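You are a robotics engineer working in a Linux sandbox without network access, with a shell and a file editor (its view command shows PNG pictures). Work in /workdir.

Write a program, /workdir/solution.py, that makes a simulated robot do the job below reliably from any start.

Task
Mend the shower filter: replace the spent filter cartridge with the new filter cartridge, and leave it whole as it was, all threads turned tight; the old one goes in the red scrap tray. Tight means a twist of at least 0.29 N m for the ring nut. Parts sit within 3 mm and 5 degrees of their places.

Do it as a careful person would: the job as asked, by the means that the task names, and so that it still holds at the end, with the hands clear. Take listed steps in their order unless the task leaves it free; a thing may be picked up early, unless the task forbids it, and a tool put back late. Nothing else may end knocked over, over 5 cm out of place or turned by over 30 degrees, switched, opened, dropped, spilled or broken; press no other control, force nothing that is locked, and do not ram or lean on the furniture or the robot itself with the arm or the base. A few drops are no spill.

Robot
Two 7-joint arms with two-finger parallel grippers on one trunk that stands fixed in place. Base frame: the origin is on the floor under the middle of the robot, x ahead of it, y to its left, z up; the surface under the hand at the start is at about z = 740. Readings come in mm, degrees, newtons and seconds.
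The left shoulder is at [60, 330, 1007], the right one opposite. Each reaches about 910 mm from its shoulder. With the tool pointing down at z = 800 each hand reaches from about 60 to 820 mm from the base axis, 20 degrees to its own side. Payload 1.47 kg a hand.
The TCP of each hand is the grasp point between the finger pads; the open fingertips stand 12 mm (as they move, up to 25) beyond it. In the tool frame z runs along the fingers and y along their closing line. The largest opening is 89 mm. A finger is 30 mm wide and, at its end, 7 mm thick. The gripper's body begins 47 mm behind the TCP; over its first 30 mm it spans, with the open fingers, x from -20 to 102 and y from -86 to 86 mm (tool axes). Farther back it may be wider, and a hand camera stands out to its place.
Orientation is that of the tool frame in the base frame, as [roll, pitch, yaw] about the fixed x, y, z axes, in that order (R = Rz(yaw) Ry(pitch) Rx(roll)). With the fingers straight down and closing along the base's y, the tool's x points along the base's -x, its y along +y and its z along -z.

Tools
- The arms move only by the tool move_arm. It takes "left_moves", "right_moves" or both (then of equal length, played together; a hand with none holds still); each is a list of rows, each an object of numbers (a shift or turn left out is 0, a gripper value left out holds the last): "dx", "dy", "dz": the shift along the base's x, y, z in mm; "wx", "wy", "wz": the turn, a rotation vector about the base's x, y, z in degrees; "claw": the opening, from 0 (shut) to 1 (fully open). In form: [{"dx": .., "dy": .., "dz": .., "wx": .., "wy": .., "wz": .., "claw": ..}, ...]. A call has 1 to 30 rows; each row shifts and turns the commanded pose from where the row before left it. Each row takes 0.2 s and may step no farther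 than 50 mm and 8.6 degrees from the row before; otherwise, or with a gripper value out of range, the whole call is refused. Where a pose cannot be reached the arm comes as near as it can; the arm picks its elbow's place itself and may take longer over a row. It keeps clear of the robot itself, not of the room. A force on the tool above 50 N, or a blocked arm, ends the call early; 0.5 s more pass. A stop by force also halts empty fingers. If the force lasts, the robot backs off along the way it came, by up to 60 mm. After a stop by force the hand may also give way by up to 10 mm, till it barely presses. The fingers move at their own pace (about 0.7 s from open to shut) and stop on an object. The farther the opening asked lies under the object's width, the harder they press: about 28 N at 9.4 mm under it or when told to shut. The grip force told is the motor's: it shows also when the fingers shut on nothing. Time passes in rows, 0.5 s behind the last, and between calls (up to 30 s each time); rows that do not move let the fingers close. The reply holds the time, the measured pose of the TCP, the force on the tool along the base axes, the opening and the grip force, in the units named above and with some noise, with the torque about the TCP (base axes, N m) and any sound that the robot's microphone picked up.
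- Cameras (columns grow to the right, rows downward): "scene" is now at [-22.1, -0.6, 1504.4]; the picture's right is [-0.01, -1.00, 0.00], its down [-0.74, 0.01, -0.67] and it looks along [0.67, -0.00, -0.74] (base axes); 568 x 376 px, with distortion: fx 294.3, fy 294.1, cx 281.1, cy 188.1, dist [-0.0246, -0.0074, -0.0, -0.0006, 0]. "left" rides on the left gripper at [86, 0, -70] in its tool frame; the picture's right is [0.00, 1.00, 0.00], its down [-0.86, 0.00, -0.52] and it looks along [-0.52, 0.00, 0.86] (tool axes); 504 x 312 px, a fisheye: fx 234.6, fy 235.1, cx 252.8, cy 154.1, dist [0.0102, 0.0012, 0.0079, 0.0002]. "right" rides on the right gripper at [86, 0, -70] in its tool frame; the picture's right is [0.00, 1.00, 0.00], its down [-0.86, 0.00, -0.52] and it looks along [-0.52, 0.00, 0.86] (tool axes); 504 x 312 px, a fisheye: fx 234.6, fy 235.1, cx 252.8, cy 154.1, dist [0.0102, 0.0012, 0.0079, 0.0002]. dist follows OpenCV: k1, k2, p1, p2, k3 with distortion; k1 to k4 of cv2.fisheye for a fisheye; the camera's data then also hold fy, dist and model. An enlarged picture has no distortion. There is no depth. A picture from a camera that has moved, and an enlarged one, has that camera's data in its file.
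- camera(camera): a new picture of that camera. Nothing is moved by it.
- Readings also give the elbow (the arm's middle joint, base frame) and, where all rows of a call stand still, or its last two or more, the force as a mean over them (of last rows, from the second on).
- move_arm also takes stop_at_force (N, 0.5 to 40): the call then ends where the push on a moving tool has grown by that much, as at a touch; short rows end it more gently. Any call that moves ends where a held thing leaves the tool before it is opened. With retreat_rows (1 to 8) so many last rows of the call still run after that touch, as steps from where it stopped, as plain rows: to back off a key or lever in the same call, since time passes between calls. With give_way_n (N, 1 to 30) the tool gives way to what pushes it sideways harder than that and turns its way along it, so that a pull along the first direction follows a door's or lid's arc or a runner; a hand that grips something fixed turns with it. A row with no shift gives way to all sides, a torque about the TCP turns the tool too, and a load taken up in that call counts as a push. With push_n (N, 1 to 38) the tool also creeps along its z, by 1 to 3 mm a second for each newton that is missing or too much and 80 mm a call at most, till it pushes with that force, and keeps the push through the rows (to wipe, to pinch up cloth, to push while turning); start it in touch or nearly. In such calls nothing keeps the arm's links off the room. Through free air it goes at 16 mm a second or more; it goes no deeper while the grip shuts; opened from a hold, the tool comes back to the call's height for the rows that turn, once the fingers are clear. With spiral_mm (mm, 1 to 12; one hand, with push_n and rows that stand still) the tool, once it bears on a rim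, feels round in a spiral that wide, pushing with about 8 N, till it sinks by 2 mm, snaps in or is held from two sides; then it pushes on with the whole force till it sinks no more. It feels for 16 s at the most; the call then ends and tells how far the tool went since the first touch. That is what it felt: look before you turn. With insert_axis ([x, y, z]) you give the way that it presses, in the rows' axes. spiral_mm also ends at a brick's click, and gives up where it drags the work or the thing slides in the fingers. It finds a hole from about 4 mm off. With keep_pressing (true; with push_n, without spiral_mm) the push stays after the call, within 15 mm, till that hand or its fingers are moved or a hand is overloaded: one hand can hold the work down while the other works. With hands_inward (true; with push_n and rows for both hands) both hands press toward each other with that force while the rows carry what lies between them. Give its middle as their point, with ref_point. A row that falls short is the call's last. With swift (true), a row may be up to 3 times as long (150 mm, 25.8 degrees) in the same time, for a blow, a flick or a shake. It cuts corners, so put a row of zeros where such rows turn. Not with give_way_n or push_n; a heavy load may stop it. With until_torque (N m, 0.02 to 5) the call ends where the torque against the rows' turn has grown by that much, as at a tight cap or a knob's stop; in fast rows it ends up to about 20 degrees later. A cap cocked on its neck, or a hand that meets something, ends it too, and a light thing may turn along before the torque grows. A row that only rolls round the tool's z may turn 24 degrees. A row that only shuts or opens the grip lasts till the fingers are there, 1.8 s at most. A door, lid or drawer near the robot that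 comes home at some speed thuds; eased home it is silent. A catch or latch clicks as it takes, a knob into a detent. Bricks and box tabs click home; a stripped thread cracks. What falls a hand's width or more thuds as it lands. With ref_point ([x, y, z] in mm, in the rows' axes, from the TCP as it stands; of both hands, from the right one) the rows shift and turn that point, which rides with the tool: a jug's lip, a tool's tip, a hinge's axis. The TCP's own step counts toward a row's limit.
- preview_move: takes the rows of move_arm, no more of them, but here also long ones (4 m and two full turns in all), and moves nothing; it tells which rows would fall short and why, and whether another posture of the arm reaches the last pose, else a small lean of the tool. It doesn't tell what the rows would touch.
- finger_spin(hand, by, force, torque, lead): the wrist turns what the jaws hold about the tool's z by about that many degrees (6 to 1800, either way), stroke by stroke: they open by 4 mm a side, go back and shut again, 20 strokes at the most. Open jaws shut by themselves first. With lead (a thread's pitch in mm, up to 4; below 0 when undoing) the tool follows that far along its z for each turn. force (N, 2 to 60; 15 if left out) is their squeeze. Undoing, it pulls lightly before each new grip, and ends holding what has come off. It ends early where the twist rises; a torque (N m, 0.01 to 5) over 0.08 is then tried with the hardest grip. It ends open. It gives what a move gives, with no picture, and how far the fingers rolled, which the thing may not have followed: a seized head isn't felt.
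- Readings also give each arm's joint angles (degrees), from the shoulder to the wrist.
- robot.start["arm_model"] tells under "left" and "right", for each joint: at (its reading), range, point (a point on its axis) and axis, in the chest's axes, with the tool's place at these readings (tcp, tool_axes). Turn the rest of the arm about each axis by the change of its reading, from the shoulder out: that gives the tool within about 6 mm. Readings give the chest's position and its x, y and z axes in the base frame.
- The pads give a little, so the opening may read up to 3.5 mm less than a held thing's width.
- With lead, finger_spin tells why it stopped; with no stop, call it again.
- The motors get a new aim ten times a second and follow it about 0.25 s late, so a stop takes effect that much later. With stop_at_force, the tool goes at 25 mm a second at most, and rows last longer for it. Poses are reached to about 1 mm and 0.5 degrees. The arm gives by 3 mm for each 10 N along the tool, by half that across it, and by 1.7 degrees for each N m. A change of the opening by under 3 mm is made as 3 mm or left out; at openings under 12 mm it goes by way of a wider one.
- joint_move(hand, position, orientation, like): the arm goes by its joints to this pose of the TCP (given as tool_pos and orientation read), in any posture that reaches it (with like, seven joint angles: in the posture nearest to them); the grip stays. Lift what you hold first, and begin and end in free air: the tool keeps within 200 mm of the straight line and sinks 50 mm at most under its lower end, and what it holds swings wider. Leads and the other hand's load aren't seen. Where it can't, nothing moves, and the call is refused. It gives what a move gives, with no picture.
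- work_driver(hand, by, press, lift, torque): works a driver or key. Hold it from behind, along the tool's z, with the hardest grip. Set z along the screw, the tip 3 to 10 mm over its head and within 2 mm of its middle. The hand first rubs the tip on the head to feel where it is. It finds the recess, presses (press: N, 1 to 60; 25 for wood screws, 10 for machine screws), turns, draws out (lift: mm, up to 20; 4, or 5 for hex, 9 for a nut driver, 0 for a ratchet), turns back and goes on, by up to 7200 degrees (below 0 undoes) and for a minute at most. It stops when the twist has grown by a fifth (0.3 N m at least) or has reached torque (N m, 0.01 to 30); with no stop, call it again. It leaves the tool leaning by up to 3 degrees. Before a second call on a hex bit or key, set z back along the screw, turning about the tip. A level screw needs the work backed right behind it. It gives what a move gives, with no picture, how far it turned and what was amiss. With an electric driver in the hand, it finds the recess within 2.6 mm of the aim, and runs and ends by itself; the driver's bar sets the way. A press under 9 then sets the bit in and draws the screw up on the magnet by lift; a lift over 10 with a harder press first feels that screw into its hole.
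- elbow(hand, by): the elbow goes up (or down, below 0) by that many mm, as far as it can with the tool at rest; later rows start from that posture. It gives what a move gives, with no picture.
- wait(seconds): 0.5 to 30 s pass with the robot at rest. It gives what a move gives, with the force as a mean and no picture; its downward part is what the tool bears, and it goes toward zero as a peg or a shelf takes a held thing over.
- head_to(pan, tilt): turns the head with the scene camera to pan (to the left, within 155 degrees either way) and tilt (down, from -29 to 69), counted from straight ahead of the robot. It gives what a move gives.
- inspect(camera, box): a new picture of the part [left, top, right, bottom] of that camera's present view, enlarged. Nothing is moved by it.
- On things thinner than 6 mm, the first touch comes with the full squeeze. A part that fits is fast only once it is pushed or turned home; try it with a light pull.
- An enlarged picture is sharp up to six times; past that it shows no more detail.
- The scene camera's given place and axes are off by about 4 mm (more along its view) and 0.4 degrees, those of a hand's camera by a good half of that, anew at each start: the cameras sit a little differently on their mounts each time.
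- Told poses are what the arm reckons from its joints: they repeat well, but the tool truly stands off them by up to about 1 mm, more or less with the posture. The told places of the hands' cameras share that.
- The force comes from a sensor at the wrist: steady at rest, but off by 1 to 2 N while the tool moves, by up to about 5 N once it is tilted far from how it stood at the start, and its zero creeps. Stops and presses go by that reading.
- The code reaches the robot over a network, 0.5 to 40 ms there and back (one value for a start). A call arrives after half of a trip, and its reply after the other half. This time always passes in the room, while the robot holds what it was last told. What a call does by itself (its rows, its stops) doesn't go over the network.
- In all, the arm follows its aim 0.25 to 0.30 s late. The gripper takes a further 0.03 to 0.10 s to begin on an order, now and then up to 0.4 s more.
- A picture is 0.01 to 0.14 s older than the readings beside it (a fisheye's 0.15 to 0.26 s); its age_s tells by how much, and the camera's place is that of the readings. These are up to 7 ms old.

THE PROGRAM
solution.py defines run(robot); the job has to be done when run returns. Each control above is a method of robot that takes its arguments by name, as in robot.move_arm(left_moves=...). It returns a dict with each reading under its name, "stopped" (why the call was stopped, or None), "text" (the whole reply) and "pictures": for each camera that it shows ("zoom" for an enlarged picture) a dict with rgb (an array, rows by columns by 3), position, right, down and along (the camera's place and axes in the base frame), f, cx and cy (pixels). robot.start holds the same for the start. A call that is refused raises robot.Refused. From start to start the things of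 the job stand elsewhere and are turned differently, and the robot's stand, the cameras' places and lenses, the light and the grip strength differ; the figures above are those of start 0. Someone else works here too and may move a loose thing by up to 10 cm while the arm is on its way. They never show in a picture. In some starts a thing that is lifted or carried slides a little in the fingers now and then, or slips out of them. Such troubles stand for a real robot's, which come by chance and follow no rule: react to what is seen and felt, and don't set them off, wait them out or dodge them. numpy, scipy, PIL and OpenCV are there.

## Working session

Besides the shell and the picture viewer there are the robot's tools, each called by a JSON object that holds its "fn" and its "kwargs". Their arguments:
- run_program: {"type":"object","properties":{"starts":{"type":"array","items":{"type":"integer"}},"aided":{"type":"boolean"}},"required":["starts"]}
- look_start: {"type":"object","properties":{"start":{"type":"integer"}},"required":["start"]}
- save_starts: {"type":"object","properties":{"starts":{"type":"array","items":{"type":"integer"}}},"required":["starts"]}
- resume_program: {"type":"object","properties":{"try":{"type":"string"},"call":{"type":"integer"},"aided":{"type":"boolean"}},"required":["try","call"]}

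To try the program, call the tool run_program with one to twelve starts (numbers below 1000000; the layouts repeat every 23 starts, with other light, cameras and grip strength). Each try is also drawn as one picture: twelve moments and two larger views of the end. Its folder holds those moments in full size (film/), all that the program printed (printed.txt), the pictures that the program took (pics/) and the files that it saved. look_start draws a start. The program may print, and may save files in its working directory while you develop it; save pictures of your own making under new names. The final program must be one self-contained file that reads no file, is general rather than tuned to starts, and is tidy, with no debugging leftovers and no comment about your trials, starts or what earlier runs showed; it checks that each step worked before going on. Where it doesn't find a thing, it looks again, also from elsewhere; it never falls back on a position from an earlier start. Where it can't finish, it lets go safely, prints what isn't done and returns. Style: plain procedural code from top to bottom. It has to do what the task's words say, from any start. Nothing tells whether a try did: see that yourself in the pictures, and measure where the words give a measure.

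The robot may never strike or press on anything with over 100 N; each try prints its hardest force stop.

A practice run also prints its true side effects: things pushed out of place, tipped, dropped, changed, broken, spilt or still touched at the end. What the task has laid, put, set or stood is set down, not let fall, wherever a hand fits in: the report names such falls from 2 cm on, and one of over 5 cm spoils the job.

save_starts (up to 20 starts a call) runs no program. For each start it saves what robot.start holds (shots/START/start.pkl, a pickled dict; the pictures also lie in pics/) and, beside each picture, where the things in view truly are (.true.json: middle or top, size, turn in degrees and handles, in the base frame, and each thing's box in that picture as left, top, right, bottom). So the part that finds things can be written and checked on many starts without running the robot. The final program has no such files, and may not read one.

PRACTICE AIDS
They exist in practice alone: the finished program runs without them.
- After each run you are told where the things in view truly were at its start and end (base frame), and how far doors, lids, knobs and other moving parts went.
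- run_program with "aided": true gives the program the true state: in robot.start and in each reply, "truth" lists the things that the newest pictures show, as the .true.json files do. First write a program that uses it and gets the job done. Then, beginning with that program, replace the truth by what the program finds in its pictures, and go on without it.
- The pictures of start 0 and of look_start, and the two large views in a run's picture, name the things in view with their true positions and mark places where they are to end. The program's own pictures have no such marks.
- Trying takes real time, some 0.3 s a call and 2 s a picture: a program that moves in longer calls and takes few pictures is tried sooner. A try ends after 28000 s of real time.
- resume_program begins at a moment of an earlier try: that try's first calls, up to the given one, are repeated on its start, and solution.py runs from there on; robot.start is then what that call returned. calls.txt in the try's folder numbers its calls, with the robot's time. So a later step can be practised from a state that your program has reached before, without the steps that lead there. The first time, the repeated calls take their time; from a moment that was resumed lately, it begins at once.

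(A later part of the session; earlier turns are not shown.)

```bash
cd /workdir && cat src/d_look.py
```

```text
# ---------------------------------------------------------------- looking

def camera_frame(job, camera):
    return (np.zeros(3), np.eye(3)) if camera == 'scene' else read_frame(job, camera)


def camera_mounts(job):
    """Each camera's place, axes and lens: the scene camera's in the base frame, the others' in the tool frame."""
    mounts = {}
    for camera, pic in job['reply']['pictures'].items():
        place, axes = camera_frame(job, camera)
        mounts[camera] = dict(eye=(pic['position'] - place) @ axes, f=pic['f'], centre=np.array([pic['cx'], pic['cy']]),
                              axes=axes.T @ np.column_stack([pic['right'], pic['down'], pic['along']]),
                              size=np.array(pic['rgb'].shape[1::-1]), error=np.zeros(3), gain=white_balance(pic['rgb']))
    return mounts


def zoom(job, camera, point, radius):
    """An enlarged picture of what lies within that radius of the point. Its scale is in pixels to the mm there."""
    mount, (place, axes) = job['mounts'][camera], camera_frame(job, camera)
    d = ((point - place) @ axes - mount['eye']) @ mount['axes']
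    angle = np.arctan2(np.hypot(*d[:2]), d[2])
    pixel = mount['centre'] + mount['f'] * unit(d[:2]) * (np.tan(angle) if camera == 'scene' else angle)
    half = np.clip(mount['f'] * radius / np.linalg.norm(d), 30, mount['size'][1] / 2 - 2)
    pixel = np.clip(pixel, half, mount['size'] - half - 1)
    box = np.r_[pixel - half, pixel + half].astype(int).tolist()
    pic = job['robot'].inspect(camera=camera, box=box)['pictures']['zoom']
    return dict(rgb=cv2.GaussianBlur(np.asarray(pic['rgb'], np.float32), (0, 0), 0.8) * mount['gain'],
                f=pic['f'], centre=np.array([pic['cx'], pic['cy']]), scale=pic['f'] / np.linalg.norm(d),
                eye=pic['position'] + axes @ mount['error'],
                axes=np.column_stack([pic['right'], pic['down'], pic['along']]))


def measure(job, camera, name, foot, axis, reach=(9, 9), give=(0.15, 0.15)):
    """Measures a part that is about where it is thought to be. Returns its foot and axis, or None if it is not there.
    The dome's bands do not show from its end, so such a view changes nothing."""
    size = np.hypot(PARTS[name]['radius'], PARTS[name]['height'] / 2)
    pic = zoom(job, camera, middle_of(name, foot, axis), size + max(reach) / 2 + 10)
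    if name == 'dome' and np.linalg.norm(np.cross(pic['eye'] - foot, axis)) < 60:
        return foot, axis
    seen, foot, axis = recognise(pic, name, foot, axis, reach, give)
    if seen < 0.27:
        return None
    return right_way_round(pic, name, foot, axis) if job['parts'][name]['at'] == 'table' else (foot, axis)


def note_part(job, name, foot, axis):
    """Notes a part's pose, and whether that is on the filter, in the tray or on the table."""
    foot = foot + UP * max(job['filter'][2] - body_of(name, foot, axis)[:, 2].min(), 0)
    middle, at = middle_of(name, foot, axis), 'table'
    if np.linalg.norm((middle - job['filter'])[:2]) < 25 and middle[2] > job['filter'][2] + 40:
        at = 'filter'
    elif len(job['rim']) and cv2.pointPolygonTest(np.float32(job['rim'][:, :2]), middle[:2].tolist(), True) > 12:
        at = 'tray'
    job['parts'][name] = dict(at=at, foot=foot, axis=axis)


def look_at(job, hand, name):
    part = job['parts'][name]
    found = measure(job, hand, name, part['foot'], part['axis'])
    if not found:
        part['at'] = 'lost'
        raise RuntimeError(f"the {PARTS[name]['label']} is not where it was")
    note_part(job, name, *found)


def hover_over(job, hand, point, height):
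    """Brings the empty hand to where its camera sees the point well."""
    pose = np.r_[point[:2], job['filter'][2] + height, twisted(hand, point, 50), 15]
    pose[:3] -= level(pose[3]) * 0.6 * max(height - 180, 0)
    approach(job, hand, drawn_in(job, hand, pose))


def nearer_hand(point):
    return 'left' if point[1] > 0 else 'right'


def scene_pictures(job):
    park_both(job)
    return [zoom(job, 'scene', np.array([640.0, y, TABLE_GUESS]), 290) for y in (-200, 200)]


def seat_of(job, name):
    return job['filter'] + UP * PARTS[name]['seat']


def place_filter(job, place):
    job['filter'] = place
    for name in ('old', 'strainer', 'dome', 'nut'):
        job['parts'][name] = dict(at='filter', foot=seat_of(job, name), axis=UP)


def find_filter(job):
    """Finds the filter by its green, brown and blue one above the other."""
    pics = scene_pictures(job)
    stacked = np.prod([cv2.GaussianBlur(top_view(pics, name, TABLE_GUESS + height), (0, 0), 4)
                       for name, height in (('strainer', 125), ('old', 95), ('nut', 45))], 0)
    if stacked.max() < 0.005:
        raise RuntimeError('the filter was not found')
    place_filter(job, np.r_[GRID.reshape(-1, 2)[stacked.argmax()], TABLE_GUESS])
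    map_clutter(job, pics)


def measure_filter(job):
    """Measures the strainer from several sides. That gives the filter's place and each camera's error."""
    rough, equations, values = job['filter'], [], []
    by_scene = measure(job, 'scene', 'strainer', seat_of(job, 'strainer'), UP, (30, 30), None)
    for hand in sorted(SIDE, key=lambda hand: SIDE[hand] * rough[1]):
        for twist, lean in ((25, 40), (45, 15), (85, 30), (50, 35)):
            pose = drawn_in(job, hand, np.r_[job['filter'] + UP * 195, twisted(hand, job['filter'], twist), lean])
            if np.linalg.norm((pose[:3] - job['filter'])[:2]) < 40:
                approach(job, hand, pose)
                found = measure(job, hand, 'strainer', seat_of(job, 'strainer'), UP, (9, 9) if values else (27, 27), None)
                if found:
                    turned = -read_frame(job, hand)[1]
                    equations.append(np.hstack([np.eye(3), turned * (hand == 'left'), turned * (hand == 'right')]))
                    values.append(found[0] - UP * PARTS['strainer']['seat'])
                    place_filter(job, values[-1])
    if len(values) < 3:
        raise RuntimeError('the filter could not be measured')
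    small_errors = 0.12 * np.eye(9)[3:]
    solution = np.linalg.lstsq(np.vstack([*equations, small_errors]), np.r_[np.ravel(values), np.zeros(6)], rcond=None)[0]
    place_filter(job, solution[:3])
    job['mounts']['left']['error'] += solution[3:6]
    job['mounts']['right']['error'] += solution[6:]
    if by_scene:
        off, ray = seat_of(job, 'strainer') - by_scene[0], unit(by_scene[0] - job['mounts']['scene']['eye'])
        job['mounts']['scene']['error'] += off - ray * (off @ ray)


def disc(radius):
    return cv2.getStructuringElement(cv2.MORPH_ELLIPSE, (2 * radius + 1, 2 * radius + 1))


def find_tray(job, pics):
    """Finds the red tray, which stands where it shows both at the table's height and at that of its rim."""
    table = job['filter'][2]
    red = np.minimum(top_view(pics, 'tray', table), top_view(pics, 'tray', table + 24))
    filled = cv2.blur(red, (41, 41))
    if filled.max() < 0.3:
        raise RuntimeError('the scrap tray was not found')
    near = np.linalg.norm(GRID - GRID.reshape(-1, 2)[filled.argmax()], axis=-1) < 115
    corners = cv2.boxPoints(cv2.minAreaRect(np.float32(GRID[near & (cv2.medianBlur(red, 3) > 0.5)])))
    rim = np.linspace(corners, np.roll(corners, -1, 0), 10, endpoint=False, axis=1).reshape(-1, 2)
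    job['tray'] = np.r_[corners.mean(0), table + 4]
    job['rim'] = np.array([(*point, 6, table + 27) for point in rim])


def map_clutter(job, pics):
    """Notes the big things that cover the table in every picture, but for the tray and the filter, as tall posts."""
    covered = top_view(pics, 'other', job['filter'][2]) > 0.5
    covered &= np.linalg.norm(GRID - job['filter'][:2], axis=-1) > 75
    covered = cv2.morphologyEx(cv2.medianBlur(covered.astype(np.uint8), 9), cv2.MORPH_OPEN, disc(14))
    job['open'] = job['open'] | (cv2.erode(covered, disc(5)) == 0)
    outlines = cv2.findContours(np.uint8(~job['open']), cv2.RETR_EXTERNAL, cv2.CHAIN_APPROX_NONE)[0]
    job['clutter'] = np.array([(*GRID[row, column], 7, job['filter'][2] + 280)
                               for line in outlines for column, row in line[::4, 0]]).reshape(-1, 4)


def colour_peaks(job, pics, name):
    """The few points on the open table at which the part's colour shows most."""
    height = job['filter'][2] + 22
    strength = cv2.GaussianBlur(top_view(pics, name, height) * job['open'], (0, 0), 4)
    peaks = []
    while len(peaks) < 7 and strength.max() > 0.02:
        peaks.append(np.r_[GRID.reshape(-1, 2)[strength.argmax()], height])
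        strength[np.linalg.norm(GRID - peaks[-1][:2], axis=-1) < 45] = 0
    return peaks


def identify(job, pic, name, hint):
    """Tries the ways in which a part may rest near the line of sight to the hint. Returns the best as fit does.
    Where a part that stands and one that lies would look alike, it is taken to stand."""
    part, table, eye = PARTS[name], job['filter'][2], pic['eye']
    colours, shifts, half = part_colours(pic, name), shift_grid((48, 48), 3.0, np.eye(3)), part['height'] / 2
    standing = [(UP, half), (UP, part['seat'] + half)] + [(-UP, half)] * (name == 'nut')
    lying = [(level(heading), part['radius']) for heading in np.arange(0.0, 360, 15)]
    fits = []
    for ways, give, bonus in ((standing, 0.001, 0.05), (lying, 0.1, 0)):
        matches = []
        for axis, height in ways:
            middle = eye + (hint - eye) * (table + height - eye[2]) / (hint[2] - eye[2])
            matches.append(match(pic, colours, name, middle - axis * half, axis, shifts, 2.0))
        for _, *start in sorted(matches, key=lambda found: -found[0])[:3]:
            seen, foot, axis = fit(pic, colours, name, *start, (give, give))
            fits.append((seen + bonus - 0.2 * ramp(abs(tilt_of(axis) - tilt_of(start[1])), 6, 20), seen, foot, axis))
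    _, seen, foot, axis = max(fits, key=lambda found: found[0])
    lowest, ray = body_of(name, foot, axis)[:, 2].min(), foot - eye
    on_filter = np.linalg.norm((foot - job['filter'])[:2]) < 30 and lowest > table + part['seat'] / 2
    shift = ray * (table + part['seat'] * on_filter - lowest) / ray[2]
    if not on_filter:
        foot, axis = right_way_round(pic, name, foot, axis)
    return seen, foot + shift, axis


def search(job, camera, pics, name):
    """Looks closely at where a part was last, at its seat and where its colour shows. Returns whether it was found."""
    part, finds = job['parts'][name], []
    last = middle_of(name, part['foot'], part['axis'])
    hints = [last]
    if part['at'] == 'lost':
        hints = [np.r_[last[:2], job['filter'][2] + 22], middle_of(name, seat_of(job, name), UP)]
    for hint in hints + colour_peaks(job, pics, name):
        seen, foot, axis = identify(job, zoom(job, camera, hint, 95), name, hint)
        unmoved = np.linalg.norm(middle_of(name, foot, axis) - last) < 8 and abs(axis @ part['axis']) > 0.9
        if seen > 0.34:
            finds.append((seen, part['foot'], part['axis']) if unmoved else (seen, foot, axis))
            if seen > 0.65 or unmoved and name != 'dome':
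                break
    if finds:
        note_part(job, name, *max(finds, key=lambda found: found[0])[1:])
    return bool(finds)


def find_part(job, pics, name):
    """Finds a loose part with the scene camera or, if it is hidden from that, with the hands' cameras."""
    part = job['parts'][name]
    park_both(job)
    if search(job, 'scene', pics, name):
        return
    part['at'] = 'lost'
    for point, hand in itertools.product((part['foot'], job['filter'] + [60, 0, 0]), SIDE):
        hover_over(job, hand, point, 280)
        if search(job, hand, [zoom(job, hand, np.r_[point[:2], job['filter'][2]], 300)], name):
            return
    raise RuntimeError(f"the {PARTS[name]['label']} was not found")


def take_stock(job):
    """Finds the tray, the clutter and every part that is not on the filter."""
    pics = scene_pictures(job)
    find_tray(job, pics)
    map_clutter(job, pics)
    for name in PARTS:
        if job['parts'][name]['at'] != 'filter':
            find_part(job, pics, name)
            if job['parts'][name]['at'] == 'filter':
                hover_over(job, nearer_hand(job['filter']), job['filter'], 180)
                look_at(job, nearer_hand(job['filter']), name)
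```

```bash
cd /workdir && cat src/e_task.py
```

```text
# ---------------------------------------------------------------- taking and setting down

def pick_up(job, name, hand, pose, hold):
    """Grips the part and lifts it clear. Returns False, with nothing done, if it is found elsewhere than planned."""
    planned, label, width = job['parts'][name], PARTS[name]['label'], grip_width(name, hold)
    approach(job, hand, pose)
    set_jaws(job, hand, width + GAPE)
    look_at(job, hand, name)
    for closer in (False, True):
        found = closer and measure(job, hand, name, job['parts'][name]['foot'], job['parts'][name]['axis'])
        if found:
            note_part(job, name, *found)
        part = job['parts'][name]
        if np.linalg.norm(part['foot'] - planned['foot']) > 9 or part['axis'] @ planned['axis'] < 0.985:
            return False
        heading = pose[3]
        if abs(planned['axis'][2]) < 0.9:
            heading += wrap(heading_of(part['axis']) - heading_of(planned['axis']))
        goal = grip_pose(name, part, heading, pose[4], hold)
        over = np.r_[goal[:2], read_pose(job, hand)[2], goal[3:]]
        if not follow(job, hand, [over, goal], mm=5, stop_at_force=7):
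            raise RuntimeError(f'the fingers met something on their way to the {label}')
    set_jaws(job, hand, width - 14)
    if abs(read_width(job, hand) - width + 0.5) > 4:
        set_jaws(job, hand, width + GAPE)
        raise RuntimeError(f'the {label} is not between the fingers')
    job['held'] = dict(in_tool(job, name, hold, *read_frame(job, hand)), hand=hand, tries=0)
    for gone in with_rider(job, name):
        job['parts'][gone]['at'] = 'lost'
    start = read_pose(job, hand)
    if not lift_clear(job, hand):
        if name in ('dome', 'nut') and planned['at'] == 'filter':
            job['thread'] = 'engaged'
        lower(job, hand, start, 2)
        let_go(job, hand)
        raise RuntimeError(f'the {label} did not come off')
    return True


def lift_clear(job, hand):
    """Lifts the held part over what is under it, gently at first. Returns False if something holds it back."""
    pose = read_pose(job, hand)
    rise = max(safe_height(job, pose, carried_points(job, hand), obstacles(job)) - pose[2], 0)
    return (follow(job, hand, [raised(pose, min(rise, 15))], mm=1.2, stop_at_force=15)
            and follow(job, hand, [raised(pose, rise)], mm=5, stop_at_force=12))


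def check_hold(job, hand):
    """Measures how the part sits in the fingers, as it may have slid."""
    held, (place, axes) = job['held'], read_frame(job, hand)
    found = not held['by_ends'] and measure(job, hand, held['name'], *held_pose(job), (3, 36), (0.15, 0.001))
    if found:
        held.update(foot=(found[0] - place) @ axes, axis=unit(found[1] @ axes * [1, 0, 1]))


def lower(job, hand, pose, slack):
    """Lowers the held part till it touches. Returns whether it went as deep as the pose, but for the slack."""
    for force in (3.5, 6, 9):
        follow(job, hand, [raised(pose, -15)], mm=2, stop_at_force=force)
        if read_pose(job, hand)[2] < pose[2] + slack:
            return True
    return False


def let_go(job, hand):
    """Opens the fingers, rises and looks how the part was left."""
    name, width = job['held']['name'], job['held']['width']
    lose_hold(job)
    set_jaws(job, hand, width + GAPE)
    note_part(job, name, job['parts'][name]['foot'], job['parts'][name]['axis'])
    pose = read_pose(job, hand)
    pose[2] = max(pose[2] + 40, safe_height(job, pose, carried_points(job, hand), obstacles(job)))
    follow(job, hand, [pose], mm=15)
    look_at(job, hand, name)
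    if name == 'dome' and job['parts']['strainer']['at'] == 'filter':
        job['parts']['strainer']['at'] = 'lost'


def set_down(job, places):
    """Carries the held part to the best of the places and sets it down there."""
    hand, held, label = job['held']['hand'], job['held'], PARTS[job['held']['name']]['label']
    check_hold(job, hand)
    options = lay_options(job, hand, held, read_pose(job, hand), places)
    if not options:
        raise RuntimeError(f'the {label} cannot be set down as it is held')
    _, pose, place, pitch = options[0]
    for aside in ((0, 0), (0, 0), (1.5, 0), (-1.5, 0), (0, 1.5), (0, -1.5)):
        travel(job, hand, pose)
        check_hold(job, hand)
        pose = lay_pose(held, place + [*aside, 0], pose[3], pitch)
        if abs(pose[4] - read_pose(job, hand)[4]) > 4:
            travel(job, hand, pose)
        for _ in range(2):
            follow(job, hand, [np.r_[pose[:2], read_pose(job, hand)[2], pose[3:]]])
        if lower(job, hand, pose, 2 if is_raised(job, place) else 7) or not lift_clear(job, hand):
            return let_go(job, hand)
    raise RuntimeError(f'the {label} did not go down')


def put_aside(job):
    """Gets a part that could not be placed out of the fingers: on a free spot, or else as it hangs."""
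    hand, held = job['held']['hand'], job['held']
    spots = free_spots(job, held['name'])
    held['tries'] += 1
    lift_clear(job, hand)
    if held['tries'] == 1:
        return set_down(job, spots)
    if held['tries'] == 2 and spots:
        pose = read_pose(job, hand)
        spot = min((place for place, _ in spots), key=lambda place: np.linalg.norm(place - shoulder(hand)))
        travel(job, hand, drawn_in(job, hand, np.r_[spot, twisted(hand, spot, twist_of(hand, pose)), pose[4]]))
    follow(job, hand, [raised(read_pose(job, hand), -200)], mm=3, stop_at_force=5)
    let_go(job, hand)


def move_part(job, name, places):
    """Tries to bring a part to one of the places. Returns False if no hand can."""
    plan = plan_move(job, name, places)
    if plan and pick_up(job, name, *plan):
        set_down(job, places)
    return plan is not None


def shove(job, name):
    """Shoves a part that no hand can grip a little way toward the open table."""
    plan = job['parts'][name]['at'] == 'table' and plan_shove(job, name)
    job['parts'][name]['at'] = 'lost'
    if not plan:
        raise RuntimeError(f"no hand can take the {PARTS[name]['label']}")
    hand, first, last = plan
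    approach(job, hand, first)
    set_jaws(job, hand, 0)
    if not follow(job, hand, [first], mm=5, stop_at_force=7):
        raise RuntimeError(f"the fingers met something on their way to the {PARTS[name]['label']}")
    follow(job, hand, [last], mm=3, stop_at_force=7)
    follow(job, hand, [first])


def put_on_table(job, name):
    """Stands a part on a free spot; one that cannot be righted in one go is laid so that it can be next time.
    If no hand can take it, a loose part that is in the way is taken away, or else it is shoved."""
    parts, spots = job['parts'], free_spots(job, name)
    if move_part(job, name, spots):
        return
    for other in PARTS:
        if other != name and parts[other]['at'] == 'table' and not (other == 'nut' and nut_rides(job)):
            gone = {key: dict(parts[key], at='lost') for key in with_rider(job, other)}
            away = [spot for spot in free_spots(job, other) if np.linalg.norm(spot[0] - parts[name]['foot']) > 220]
            if plan_move(dict(job, parts=parts | gone), name, spots) and move_part(job, other, away):
                return
    shove(job, name)


# ---------------------------------------------------------------- the ring nut

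def nut_pose(job, heading):
    part = dict(foot=np.r_[job['filter'][:2], job['parts']['nut']['foot'][2]], axis=UP)
    return grip_pose('nut', part, heading, 45, PARTS['nut']['holds'][0])


def plan_swing(job):
    """The hand and the range of headings, counterclockwise, in which it can swing the nut the farthest."""
    things, points = obstacles(job, 'nut'), jaw_points(NUT_WIDTH)
    best, score = None, 30
    for hand in SIDE:
        for twists, bonus in ((range(23, 94, 5), 10), (range(337, 266, -5), 0)):
            run_of = []
            for twist in twists:
                pose = nut_pose(job, twisted(hand, job['filter'], twist))
                run_of = run_of + [pose[3]] if np.isfinite(strain(job, hand, pose, points, things)) else []
                value = 5 * len(run_of) + bonus + spare_reach(hand, pose) / 20 if len(run_of) > 7 else 0
                if value > score:
                    best, score = (hand, min(run_of), max(run_of)), value
    return best


def swing(job, hand, start, end, degrees, **stops):
    """Swings the hand about the filter's axis from one heading to another."""
    headings = np.linspace(start, end, int(abs(end - start) / (degrees - 0.3)) + 2)[1:]
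    return follow(job, hand, [nut_pose(job, heading) for heading in headings], degrees=degrees, **stops)


def reach_for_nut(job, hand, heading):
    approach(job, hand, nut_pose(job, heading))
    set_jaws(job, hand, NUT_WIDTH + GAPE)
    if not follow(job, hand, [nut_pose(job, heading)], mm=5, stop_at_force=7):
        raise RuntimeError('the fingers met something on their way to the ring nut')


def grip_nut(job, hand):
    follow(job, hand, [nut_pose(job, read_pose(job, hand)[3])])
    set_jaws(job, hand, NUT_WIDTH - 14)
    if abs(read_width(job, hand) - NUT_WIDTH + 0.5) > 3:
        raise RuntimeError('the ring nut is not between the fingers')


def wind_nut(job, angle):
    """Keeps track of the nut's height on the thread."""
    nut = job['parts']['nut']
    nut['foot'] = np.r_[nut['foot'][:2], max(nut['foot'][2] + PITCH * angle / 360, seat_of(job, 'nut')[2])]


def unscrew(job, hand, first, last):
    """Undoes the nut stroke by stroke till it follows a light pull."""
    reach_for_nut(job, hand, first)
    job['thread'] = 'engaged'
    for _ in range(int(10 * 360 / (last - first))):
        grip_nut(job, hand)
        swing(job, hand, first, last, 8)
        wind_nut(job, last - first)
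        before = read_pose(job, hand)[2]
        play(job, hand, [{'dz': 1.8}, {'dz': 1.8}, {'dz': 0}])
        if read_pose(job, hand)[2] > before + 2.2:
            job['thread'] = 'free'
            return
        set_jaws(job, hand, NUT_WIDTH + GAPE)
        swing(job, hand, last, first, 8)
    raise RuntimeError('the ring nut did not come free')


def read_twist(job, hand):
    """The torque about the filter's axis. It rattles in a hard grip, so this is an upper value of many readings."""
    values = []
    for rows in (1, 2, 3) * 4:
        play(job, hand, [{'dz': 0}] * rows)
        arm = (read_frame(job, hand)[0] - job['filter']) / 1000
        values.append(job['reply'][hand + '_ft_torque'][2] + np.cross(arm, job['reply'][hand + '_wrist_force'])[2])
    return sorted(values)[-3]


def nip_up(job, hand, angle):
    """Turns the nut on in small steps, by that angle at most, till it bears twice the twist asked for.
    Returns whether it got tight; the pads may slip before that, but not under one and a half times the twist."""
    zero, most = read_twist(job, hand), 0
    grip_nut(job, hand)
    for _ in range(int(angle / 3)):
        pivot = (job['filter'] - read_frame(job, hand)[0]) * [1, 1, 0]
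        play(job, hand, [{'wz': -1}] * 3 + [{'dz': 0}], ref_point=pivot.tolist())
        most = max(most, read_twist(job, hand) - zero)
        if most > 2.1 * TIGHT:
            break
    set_jaws(job, hand, NUT_WIDTH + GAPE)
    return most > 1.5 * TIGHT


def screw_on(job, hand, first, last):
    """Does the nut up stroke by stroke till it resists, and then nips it up."""
    reach_for_nut(job, hand, last)
    job['thread'] = 'engaged'
    for _ in range(int(10 * 360 / (last - first))):
        grip_nut(job, hand)
        resisted = not swing(job, hand, last, first, 3, until_torque=0.22)
        heading = first + wrap(read_pose(job, hand)[3] - first)
        wind_nut(job, heading - last)
        set_jaws(job, hand, NUT_WIDTH + GAPE)
        swing(job, hand, heading, last, 8)
        if resisted:
            if nip_up(job, hand, last - first):
                job['thread'] = 'tight'
                return
            swing(job, hand, first + wrap(read_pose(job, hand)[3] - first), last, 8)
    raise RuntimeError('the ring nut did not get tight')


def work_nut(job, action):
    """Unscrews the nut or screws it on, first clearing the way of a new cartridge that stands in it."""
    plan = plan_swing(job)
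    if plan is None and job['parts']['new']['at'] == 'table':
        return put_on_table(job, 'new')
    if plan is None:
        raise RuntimeError('there is no room to turn the ring nut')
    job['main'] = hand = plan[0]
    try:
        action(job, *plan)
    finally:
        if abs(read_width(job, hand) - NUT_WIDTH) < 12:
            set_jaws(job, hand, NUT_WIDTH + GAPE)
    hover_over(job, hand, job['filter'], 180)
    look_at(job, hand, 'nut')


# ---------------------------------------------------------------- the job

def is_seated(job, name):
    part = job['parts'][name]
    off = part['foot'] - seat_of(job, name)
    return (part['at'] == 'filter' and np.hypot(*off[:2]) < 2.8 and tilt_of(part['axis']) < 5
            and -3 < off[2] < 2.8 + THREAD_LENGTH * (name == 'nut' and job['thread'] != 'tight'))


def next_step(job):
    """Does the first thing that is not yet as it should be. Returns False when there is none."""
    parts = job['parts']
    built = 0
    while built < len(BUILD_ORDER) and is_seated(job, BUILD_ORDER[built]):
        built += 1
    in_the_way = [name for name in ['old'] + BUILD_ORDER[built:] if parts[name]['at'] == 'filter']
    if 'nut' in in_the_way and job['thread'] != 'free':
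        work_nut(job, unscrew)
    elif 'dome' in in_the_way and nut_rides(job):
        put_on_table(job, 'dome')
    elif in_the_way and in_the_way[-1] != 'old':
        put_on_table(job, in_the_way[-1])
    elif parts['old']['at'] != 'tray':
        if not move_part(job, 'old', [(job['tray'], 0)]):
            put_on_table(job, 'old')
    elif built < len(BUILD_ORDER):
        name = BUILD_ORDER[built]
        place = seat_of(job, name) + UP * THREAD_LENGTH * (name == 'nut')
        if tilt_of(parts[name]['axis']) > 10 or not move_part(job, name, [(place, 0)]):
            put_on_table(job, name)
    elif job['thread'] != 'tight':
        work_nut(job, screw_on)
    else:
        return False
    return True


def work(job):
    """Takes step after step. After a setback it frees its hands, finds all parts again and goes on from there."""
    for step in range(80):
        if job['setbacks'] > 24:
            break
        try:
            if job['held']:
                put_aside(job)
            if step < 70 and job['setbacks'] < 20:
                if not job['measured']:
                    find_filter(job)
                    measure_filter(job)
                    job['measured'] = True
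                take_stock(job)
                if next_step(job):
                    continue
            park_both(job)
            break
        except (RuntimeError, ValueError, cv2.error, job['robot'].Refused) as trouble:
            print(f'Setback: {trouble}.')
            job['setbacks'] += 1


def report(job):
    undone = [f"the {PARTS[name]['label']} is not in its place" for name in BUILD_ORDER if not is_seated(job, name)]
    if job['parts']['old']['at'] != 'tray':
        undone.append('the spent cartridge is not in the scrap tray')
    if job['thread'] != 'tight':
        undone.append('the ring nut is not tight')
    print(f"Not done: {'; '.join(undone)}." if undone else 'Done: the cartridge is replaced and the ring nut is tight.')


def run(robot):
    unseen = {name: dict(at='lost', foot=np.array([500.0, 0.0, TABLE_GUESS]), axis=UP) for name in PARTS}
    job = dict(robot=robot, reply=robot.start, parts=unseen, held=None, thread='tight', main='right', parked=set(),
               filter=np.array([2000.0, 0.0, TABLE_GUESS]), measured=False, tray=None, rim=np.zeros((0, 4)),
               clutter=np.zeros((0, 4)), open=False, setbacks=0, dice=np.random.default_rng(0))
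    job['mounts'] = camera_mounts(job)
    work(job)
    report(job)
```

```bash
cd /workdir && cat src/b_vision.py; cat dev/build.py; cat dev/ed.py
```

```text
# ---------------------------------------------------------------- pictures

# Each part is round. Its profile runs from the foot outward and up, as (radius, height, colour of the
# surface from there to the next point): 1 is the part's own colour, 2 is white and 0 is neither.
CARTRIDGE = [(4.5, 0, 1), (16, 0.01, 1), (16, 5.6, 1), (15.55, 5.61, 2), (15.55, 56, 1), (16, 56.01, 1), (16, 62, 1),
             (6, 62.01, 1), (6, 70.5, 1), (4.9, 72, 1), (0, 72.01, 1)]
PROFILE = {
    'new': CARTRIDGE,
    'old': [(r, z, 1) for r, z, _ in CARTRIDGE],
    'strainer': [(7.2, 0, 1), (16, 0.01, 1), (16.5, 0.5, 1), (16.5, 13.5, 1), (16.2, 14, 1), (7.2, 13.99, 1), (7.2, 0, 1)],
    'nut': [(25.3, 0, 1), (28.2, 0.01, 1), (29, 1, 1), (29, 17.3, 1), (28.6, 18, 1), (22.2, 17.99, 1), (22.2, 15, 1),
            (25.3, 14.99, 1), (25.3, 0, 1)],
    'dome': [(0, 0, 0), (21.7, 0.01, 0), (21.7, 18.2, 1), (21.7, 20, 0), (21.7, 83, 1), (21.7, 85.3, 0), (0, 93, 0)],
}
TABLE_TINT = np.array([0.8, 1.0, 1.3])
GRID = np.stack(np.meshgrid(np.arange(300, 1050, 3.0), np.arange(-600, 600, 3.0), indexing='ij'), -1)


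def project(pic, points):
    """Pixels of points in an enlarged picture."""
    d = (points - pic['eye']) @ pic['axes']
    return d[..., :2] / np.maximum(d[..., 2:], 1.0) * pic['f'] + pic['centre']


def sample(image, pixels):
    """The picture's values at those pixels, and zero beside it."""
    grid = np.asarray(pixels, np.float32).reshape(len(pixels), -1, 2)
    values = cv2.remap(image, grid[..., 0], grid[..., 1], cv2.INTER_LINEAR)
    return values.reshape(np.shape(pixels)[:-1] + image.shape[2:])


def white_balance(rgb):
    """The gains that give the blue table its usual tint in this camera."""
    rgb = cv2.blur(np.asarray(rgb, np.float32), (5, 5)).reshape(-1, 3) + 4
    tints = rgb / rgb[:, 1:2]
    bluish = (tints[:, 2] > 1.08) & (tints[:, 0] < 0.97) & (rgb[:, 1] > 35)
    return (TABLE_TINT / np.median(tints[bluish], 0) if bluish.any() else np.ones(3)).astype(np.float32)


def colour_map(pic, name):
    """How well each pixel matches the colour of that thing, from 0 to 1. Of the dome, only the bands show."""
    r, g, b = np.moveaxis(np.log(pic['rgb'] + 4), -1, 0)
    red, blue = r - g, b - g
    if name == 'strainer':
        return ramp(np.maximum(red, blue), -0.08, -0.35)
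    if name == 'new':
        return ramp(red + blue, -0.1, -0.45) * ramp(blue, 0, 0.2) * ramp(blue, 0.9, 0.7)
    if name == 'nut':
        return ramp(blue, 0.4, 0.6) * ramp(blue + 0.3 * red, 0.25, 0.42)
    if name == 'old':
        return ramp(red, 0.12, 0.42) * ramp(red + 0.45 * blue, -0.15, 0.1) * ramp(red + blue, 1.3, 0.9)
    if name == 'tray':
        return ramp(red + blue, 0.8, 1.2)
    table = ramp(np.hypot(red + 0.22, blue - 0.25), 0.22, 0.12)
    if name == 'table':
        return table
    if name == 'other':
        return ramp(red + blue, 0.8, 0.6) * (1 - table)
    grey = ramp(np.hypot(red, blue), 0.3, 0.18)
    if name == 'white':
        return grey * ramp(g, 3.7, 4.4)
    size = 2 * int(1.6 * pic['scale']) + 3
    disc = cv2.getStructuringElement(cv2.MORPH_ELLIPSE, (size, size))
    around = cv2.morphologyEx(r, cv2.MORPH_CLOSE, disc)
    light = ramp(r - cv2.morphologyEx(r, cv2.MORPH_OPEN, disc), 0.06, 0.35) * grey
    return np.maximum(light, ramp(around - r, 0.5, 1.0)) * ramp(around, 3.2, 3.8)


def top_view(pics, name, height):
    """The colour map over GRID, as it would be for flat things at that height."""
    points = np.dstack([GRID, np.full(GRID.shape[:2], height)])
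    return np.max([sample(colour_map(pic, name), project(pic, points)) for pic in pics], 0)


def first_hit(name, eye, directions):
    """Casts rays, given in the part's frame, at its profile. Returns the colours that they meet, 0 for a miss."""
    profile = np.array(PROFILE[name], float)
    r0, z0, colour = profile[:-1].T
    r1, z1, _ = profile[1:].T
    slope = (r1 - r0) / (z1 - z0)
    d = directions[:, None, :]
    k0, k1 = r0 + slope * (eye[2] - z0), slope * d[..., 2]
    a = d[..., 0] ** 2 + d[..., 1] ** 2 - k1 ** 2
    b = d[..., 0] * eye[0] + d[..., 1] * eye[1] - k0 * k1
    c = eye[0] ** 2 + eye[1] ** 2 - k0 ** 2
    root = np.sqrt(np.maximum(b * b - a * c, 0))
    t = np.stack([(-b - root) / a, (-b + root) / a])
    share = (eye[2] + t * d[..., 2] - z0) / (z1 - z0)
    t = np.where((root > 0) & (t > 0) & (share >= 0) & (share <= 1), t, np.inf).min(0)
    return np.where(np.isfinite(t.min(1)), colour[t.argmin(1)], 0)


def outline(name, foot, axis, eye):
    """The points at which a colour of the part ends as seen from eye, the ways out of it, and where it is white."""
    frame = frame_of(axis)
    eye = (eye - foot) @ frame
    profile = np.array(PROFILE[name], float)[:, :2]
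    points, tangents = [], []
    for r, z in profile:
        angles = np.linspace(0, 360, int(4 * r), endpoint=False)
        points.append(r * level(angles) + UP * z)
        tangents.append(level(angles + 90))
    for (r0, z0), (r1, z1) in zip(profile[:-1], profile[1:]):
        if r0 == r1 and abs(z1 - z0) > 3 and r0 < np.hypot(*eye[:2]):
            heights = np.linspace(z0, z1, int(abs(z1 - z0) / 1.5) + 2)[1:-1]
            for side in (-1, 1):
                angle = heading_of(eye) + side * np.degrees(np.arccos(r0 / np.hypot(*eye[:2])))
                points.append(r0 * level(angle) + np.outer(heights, UP))
                tangents.append(np.tile(UP, (len(heights), 1)))
    points = np.vstack(points)
    across = unit(np.cross(np.vstack(tangents), points - eye))
    one, other = (first_hit(name, eye, points + step * across - eye) for step in (-0.08, 0.08))
    leads = (one == 1) | (other == 0)
    edge = one != other
    outward = across * np.where(leads, 1, -1)[:, None]
    return foot + points[edge] @ frame.T, outward[edge] @ frame.T, np.where(leads, one, other)[edge] == 2


def part_colours(pic, name):
    return np.dstack([colour_map(pic, name), colour_map(pic, 'white')])


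def shift_grid(spans, step, axes):
    """Shifts of up to the two spans along the first two of the axes."""
    steps = [np.arange(-span, span + 0.01, step) for span in spans]
    return np.stack(np.meshgrid(*steps), -1).reshape(-1, 2) @ axes[:, :2].T


def match(pic, colours, name, foot, axis, shifts, step):
    """How well the part's outline follows the colours at the best of the shifts, and its foot and axis there."""
    points, outward, white = (values[::2] for values in outline(name, foot, axis, pic['eye']))
    if len(points) < 10:
        return 0, foot, axis
    colours = cv2.GaussianBlur(colours, (0, 0), 0.35 * step * pic['scale'])
    inside, outside = (sample(colours, project(pic, points + outward * by + shifts[:, None]))
                       for by in (-0.6 if name == 'dome' else -step, step + 0.6))
    scores = np.where(white, *(inside - outside).transpose(2, 0, 1)[::-1]).mean(1)
    return scores.max(), foot + shifts[scores.argmax()], axis


def find_edges(pic, colours, white, pixels, normals, reach):
    """Along each normal, the offset (pixels) of the best edge out of the colour, and its quality from 0 to 1."""
    step = max(0.7, reach / 14)
    t = np.arange(-reach - 4 * step, reach + 4.5 * step, step)
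    grid = pixels[:, None] + normals[:, None] * t[:, None]
    both, rgb = sample(colours, grid), sample(pic['rgb'], grid)
    colour = np.where(white[:, None], both[..., 1], both[..., 0])
    drop = np.maximum(colour[:, :-6] - colour[:, 6:], 0)
    contrast = np.linalg.norm(rgb[:, 4:-2] - rgb[:, 2:-4], axis=-1)
    t = t[3:-3]
    best = np.clip((np.sqrt(drop) * contrast * np.exp(-(t / reach) ** 2)).argmax(1), 1, len(t) - 2)
    rows = np.arange(len(best))
    near = contrast[rows[:, None], best[:, None] + [-1, 0, 1]]
    shift = np.clip((near[:, 0] - near[:, 2]) / np.minimum(2 * (near @ [1, -2, 1]), -1e-3), -1, 1)
    inside = ((pixels > 5) & (pixels < np.array(colours.shape[1::-1]) - 6)).all(1)
    return t[best] + shift * step, ramp(drop[rows, best], 0.1, 0.45) * inside


def fit(pic, colours, name, foot, axis, give):
    """Fits a part's outline to a picture. give tells how far (radians) its axis may be off, toward the camera
    and sideways. Returns the share of the outline that was seen, the foot and the axis."""
    drift, firm = np.zeros(5), 1 / np.r_[8, 8, 8, give] ** 2
    for span in np.geomspace(2.6, 0.8, 7):
        middle, side = middle_of(name, foot, axis), pic['axes'][:, 0]
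        hinge = unit(side - axis * (axis @ side) + 0.001 * frame_of(axis)[:, 0])
        hinges = np.column_stack([hinge, np.cross(axis, hinge)])
        points, outward, white = outline(name, foot, axis, pic['eye'])
        if len(points) < 20:
            return 0, foot, axis
        pixels = project(pic, points)
        normals = project(pic, points + outward) - pixels
        offset, quality = find_edges(pic, colours, white, pixels, unit(normals), max(2.5, span * pic['scale']))
        gap = offset / np.maximum(np.linalg.norm(normals, axis=1), 1e-3)
        slopes = np.column_stack([outward, np.cross(points - middle, outward) @ hinges])
        change = np.zeros(5)
        for width in np.array([1.5, 0.7, 0.4, 0.3]) * span:
            weight = quality / (1 + ((gap - slopes @ change) / width) ** 2) ** 2 / (0.5 * span) ** 2
            change = np.linalg.solve(slopes.T @ (slopes * weight[:, None]) + np.diag(firm),
                                     slopes.T @ (weight * gap) - firm * drift)
        drift += change
        axis = Rotation.from_rotvec(hinges @ change[3:]).apply(axis)
        foot = middle + change[:3] - axis * PARTS[name]['height'] / 2
    return np.sum(quality * ramp(abs(gap), 0.6, 0.25)) / len(gap), foot, axis


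def recognise(pic, name, foot, axis, reach, give):
    """The best fit near a pose, as in fit. The axis is kept unless another one fits clearly better."""
    colours, middle = part_colours(pic, name), middle_of(name, foot, axis)
    shifts = shift_grid(reach, 1.5, pic['axes'])
    fits = []
    for pitch, free in ((0, False), (0, True), (-14, True), (14, True))[:4 if give else 1]:
        turned = Rotation.from_rotvec(pitch * pic['axes'][:, 0], degrees=True).apply(axis)
        _, *start = match(pic, colours, name, middle - turned * PARTS[name]['height'] / 2, turned, shifts, 1.0)
        fits.append(fit(pic, colours, name, *start, give if free else (0.001, 0.001)))
    best = max(fits, key=lambda found: found[0])
    return best if best[0] > 1.15 * fits[0][0] + 0.03 else fits[0]


def ring_contrast(pic, foot, axis, circles, percent):
    """How much the colours differ between two circles (radius, height) round the axis, as a percentile."""
    points = np.array([foot + (r * level(np.arange(0, 360, 4)) + UP * z) @ frame_of(axis).T for r, z in circles])
    one, other = np.log(sample(pic['rgb'], project(pic, points)) + 4)
    return np.percentile(np.linalg.norm(one - other, axis=1), percent)


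def right_way_round(pic, name, foot, axis):
    """Turns the pose of a loose part end for end where the picture shows that it is so. The strainer has holes
    in its top only, the nut is narrow at its underside, and the dome has a flange beyond one of its bands."""
    facing, wrong = unit(pic['eye'] - foot) @ axis, False
    face = PARTS[name]['height'] * (facing > 0)
    other_foot = foot + axis * (103.3 if name == 'dome' else PARTS[name]['height'])
    if name == 'strainer' and abs(facing) > 0.15:
        wrong = (ring_contrast(pic, foot, axis, [(11.7, face), (14.8, face)], 85) > 0.58) != (facing > 0)
    elif name == 'nut' and abs(facing) > 0.25:
        wrong = (ring_contrast(pic, foot, axis, [(23.4, face), (27, face)], 50) > 0.55) == (facing > 0)
    elif name == 'dome' and abs(axis[2]) < 0.5:
        flange = [(23.3, 1.5), (27, -2.5)]
        wrong = ring_contrast(pic, other_foot, -axis, flange, 50) > 1.4 * ring_contrast(pic, foot, axis, flange, 50)
    return (other_foot, -axis) if wrong else (foot, axis)
"""build.py final | build.py dev [extra code or file] [run call]"""
import sys, os, glob, pickle, base64, zlib, ast
os.chdir('/workdir')
s = ''.join(open(f).read() for f in sorted(glob.glob('src/*.py')))
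print(len(s.split('\n')), 'lines')
if sys.argv[1] != 'final':
    extra = sys.argv[2] if len(sys.argv) > 2 else ''
    if extra.endswith('.py'): extra = open('dev/'+extra).read()
    snap = None
    if len(sys.argv) > 3:
        snaps = pickle.load(open('runs/%s/snaps.pkl' % sys.argv[3], 'rb'))
        snap = int(sys.argv[4]), base64.b64encode(zlib.compress(pickle.dumps(snaps[int(sys.argv[4])]))).decode()
    s += '\nEXTRA = %r\nSNAP = %r\n' % (extra, snap) + open('dev/wrap.py').read()
ast.parse(s); open('solution.py', 'w').write(s)
def sub(path, pairs):
    path = '/workdir/src/' + path
    s = open(path).read()
    for a, b in pairs:
        assert s.count(a) == 1, (path, a, s.count(a))
        s = s.replace(a, b)
    open(path, 'w').write(s)
```

```bash
cd /workdir && cat dev/wrap.py; ls runs | tail -20; ls runs/039_start29; grep -n "== stock" runs/039_start29/log.txt | head -20
```

```text
# ---- practice wrapper
import sys, traceback, pickle, time, base64, copy, zlib
np.set_printoptions(precision=1, suppress=True, linewidth=200)
NAMES = dict(old='spent filter cartridge', new='new filter cartridge', strainer='strainer ring', dome='clear filter dome', nut='ring nut')
D = dict(truth={}, recs=[], n=0, last={}, job=None, calls=0, snaps={}, slips=0, slip=None, seen=0)
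SLIP = dict(p=0, most=0, names=NAMES)
def _note(r):
    t = r.get('truth') or []
    t = t['things'] if isinstance(t, dict) else t
    D['last'] = {x['name']: x for x in t}
    D['truth'].update(D['last'])
def _vs(name, foot, axis):
    t = D['last'].get(NAMES[name])
    if not t: return ''
    return '| true %s tilt %s' % (t['centre'], t['tilt']) + ('' if foot is None else ' err %s' % (middle_of(name, foot, axis)-t['centre']))
class Spy:
    def __init__(s, robot): s.r = robot; s.start = robot.start; s.Refused = robot.Refused
    def inspect(s, **k):
        D['calls'] += 1
        r = s.r.inspect(**k); _note(r); D['n'] += 1
        job = D['job']; cam = k['camera']
        D['recs'].append(dict(n=D['n'], camera=cam, truth=D['last'], t=job['reply']['time_s'], error=job['mounts'][cam]['error'].copy(), gain=job['mounts'][cam]['gain'], point=D['point'],
            frame=None if cam == 'scene' else read_frame(job, cam), width=None if cam == 'scene' else read_width(job, cam), held=job['held'] and dict(job['held']),
            parts={k: dict(v) for k, v in job['parts'].items()}, filter=job['filter'].copy()))
        return r
    def move_arm(s, **k):
        h = 'left' if 'left_moves' in k else 'right'; rows = k[h+'_moves']; job = D['job']
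        if D['slip'] is not None and job['held'] and len(k) == 1 and len(rows) > 6:
            i = int(D['slip']*(len(rows)-4)); D['slip'] = None; D['slips'] += 1; w = job['held']['width']
            rows = [dict(x) for x in rows[:i+3]]; rows[i]['claw'] = (w+10)/89
            s.r.move_arm(**{h+'_moves': rows}); D['calls'] += 1
            k = {h+'_moves': [{'claw': (w-14)/89}, {'dz': 0}]}; print('   MADE SLIP')
        D['calls'] += 1
        r = s.r.move_arm(**k)
        extra = [l for l in r['text'].split('\n') if not l.startswith(('left_','right_','time_s','chest','head pan','left joints','right joints','stops so far')) and 'as was asked' not in l]
        if extra: print('      t=%.0f'%r['time_s'], h, r[h+'_tool_pos'], 'F', r[h+'_wrist_force'], [e[:110] for e in extra])
        return r
    def __getattr__(s, k):
        f = getattr(s.r, k)
        def g(**kw):
            r = f(**kw); D['calls'] += 1
            if r['stopped']: print('      ', k, r['stopped'])
            return r
        return g
_mounts, _zoom = camera_mounts, zoom
def camera_mounts(job):
    D['job'] = job
    return _mounts(job)
def zoom(job, camera, point, radius):
    D['point'] = point
    return _zoom(job, camera, point, radius)
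def _logged(f, show=lambda *a: ''):
    def g(job, *a, **k):
        print('%s t=%.0f' % (f.__name__, job['reply']['time_s']), show(job, *a))
        return f(job, *a, **k)
    return g
pick_up = _logged(pick_up, lambda job, n, h, p, hold: f'{n} {h} {p} twist {twist_of(h,p):.0f} hold {hold}')
lower = _logged(lower, lambda job, h, p, s: f'{p} twist {twist_of(h,p):.0f} now {read_pose(job,h)} held {job["held"]["foot"]} {job["held"]["rider"]}')
let_go = _logged(let_go, lambda job, h: f'{read_pose(job,h)}')
put_aside = _logged(put_aside)
_ps = plan_shove
def plan_shove(job, n):
    p = _ps(job, n); print('shove', n, p); return p
unscrew = _logged(unscrew, lambda job, h, a, b: f'{h} {a:.0f} {b:.0f}')
screw_on = _logged(screw_on, lambda job, h, a, b: f'{h} {a:.0f} {b:.0f}')
nip_up = _logged(nip_up, lambda job, *a: f"{job['parts']['nut']['foot']}")
_sd = set_down
def set_down(job, *a):
    if D['slips'] < SLIP['most'] and job['held']['name'] in SLIP['names'] and D['rng'].random() < SLIP['p']: D['slip'] = SLIP.get('at', D['rng'].random())
    try: return _sd(job, *a)
    finally: D['slip'] = None
_rt = read_twist
def read_twist(job, hand):
    v = _rt(job, hand); print('   twist %.2f at %.1f' % (v, read_pose(job, hand)[3])); return v
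_measure, _recognise, _identify, _stock = measure, recognise, identify, take_stock
def recognise(*a):
    out = _recognise(*a); D['seen'] = out[0]; return out
def measure(job, hand, name, foot, axis, *a, **k):
    out = _measure(job, hand, name, foot, axis, *a, **k)
    D['recs'][-1].update(name=name, foot=foot, axis=axis, out=out, args=a)
    print('   #%d %s %s seen %.2f' % (D['n'], hand[0], name, D['seen']), 'None' if out is None else '%s tilt %.1f moved %s' % (out[0], tilt_of(out[1]), out[0]-foot), _vs(name, *(out or (None, None))))
    return out
def identify(job, pic, name, hint):
    out = _identify(job, pic, name, hint); D['recs'][-1].update(ident=name, hint=hint, out=out[1:], seen=out[0])
    print('   #%d %s ident %s at %s seen %.2f %s tilt %.0f head %.0f' % (D['n'], D['recs'][-1]['camera'][0], name, hint.round(), out[0], out[1], tilt_of(out[2]), heading_of(out[2])), _vs(name, *out[1:]))
    return out
def take_stock(job):
    D['snaps'][D['calls']] = copy.deepcopy({k: v for k, v in job.items() if k not in ('robot', 'reply')})
    print('== stock call %d t=%.0f' % (D['calls'], job['reply']['time_s']), job['thread'])
    _stock(job); print('   tray', job['tray'], D['truth'].get('scrap', {}).get('top', ''), {k: v['at'] for k, v in job['parts'].items()})
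_mf = measure_filter
def measure_filter(job):
    print('rough filter', job['filter']); _mf(job)
    print('filter', job['filter'], 'errors', *[job['mounts'][c]['error'] for c in ('left', 'right', 'scene')])
_work = work
def work(job):
    D['rng'] = np.random.default_rng(int(abs(job['reply']['left_tool_pos'][0])*10)+SLIP.get('seed', 0))
    return _work(job)
exec(EXTRA)
_run = run
def run(robot):
    out = sys.stdout; sys.stdout = open('log.txt', 'w'); t0 = time.process_time()
    _note(robot.start)
    try:
        if SNAP:
            D['calls'] = SNAP[0]
            D['job'] = job = dict(pickle.loads(zlib.decompress(base64.b64decode(SNAP[1]))), robot=Spy(robot), reply=robot.start); job['setbacks'] = 0
            work(job); report(job)
        else: _run(Spy(robot))
    except BaseException as e: traceback.print_exc(file=sys.stdout); print('EXC', repr(e), file=out)
    pickle.dump(D['recs'], open('recs.pkl', 'wb')); pickle.dump(D['snaps'], open('snaps.pkl', 'wb'))
    sys.stdout.close(); sys.stdout = out
    for line in open('log.txt'):
        if line.startswith(('Setback', 'Done', 'Not done', '   MADE')): print(line.strip()[:100])
    print('END t=%.0f cpu=%.0f made slips=%d' % (D['job']['reply']['time_s'], time.process_time()-t0, D['slips']))
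033_start21
033_start5
033_start7
034_start13
035_start13
036_start13
037_start7
038_start7
039_start23
039_start24
039_start25
039_start26
039_start27
039_start28
039_start29
039_start30
039_start31
039_start32
039_start33
039_start5
calls.txt
film.png
log.txt
printed.txt
recs.pkl
snaps.pkl
solution.py
10:== stock call 21 t=37 tight
17:== stock call 220 t=394 free
28:== stock call 244 t=438 free
44:== stock call 277 t=493 free
58:== stock call 304 t=533 free
73:== stock call 332 t=573 free
87:== stock call 360 t=613 free
100:== stock call 387 t=662 free
142:== stock call 736 t=1035 tight
147:== stock call 759 t=1074 free
178:== stock call 1090 t=1420 tight
183:== stock call 1113 t=1459 free
214:== stock call 1444 t=1806 tight
219:== stock call 1479 t=1868 free
250:== stock call 1810 t=2214 tight
255:== stock call 1839 t=2267 free
283:== stock call 2131 t=2575 tight
288:== stock call 2154 t=2614 free
319:== stock call 2485 t=2959 tight
324:== stock call 2508 t=2998 free
```

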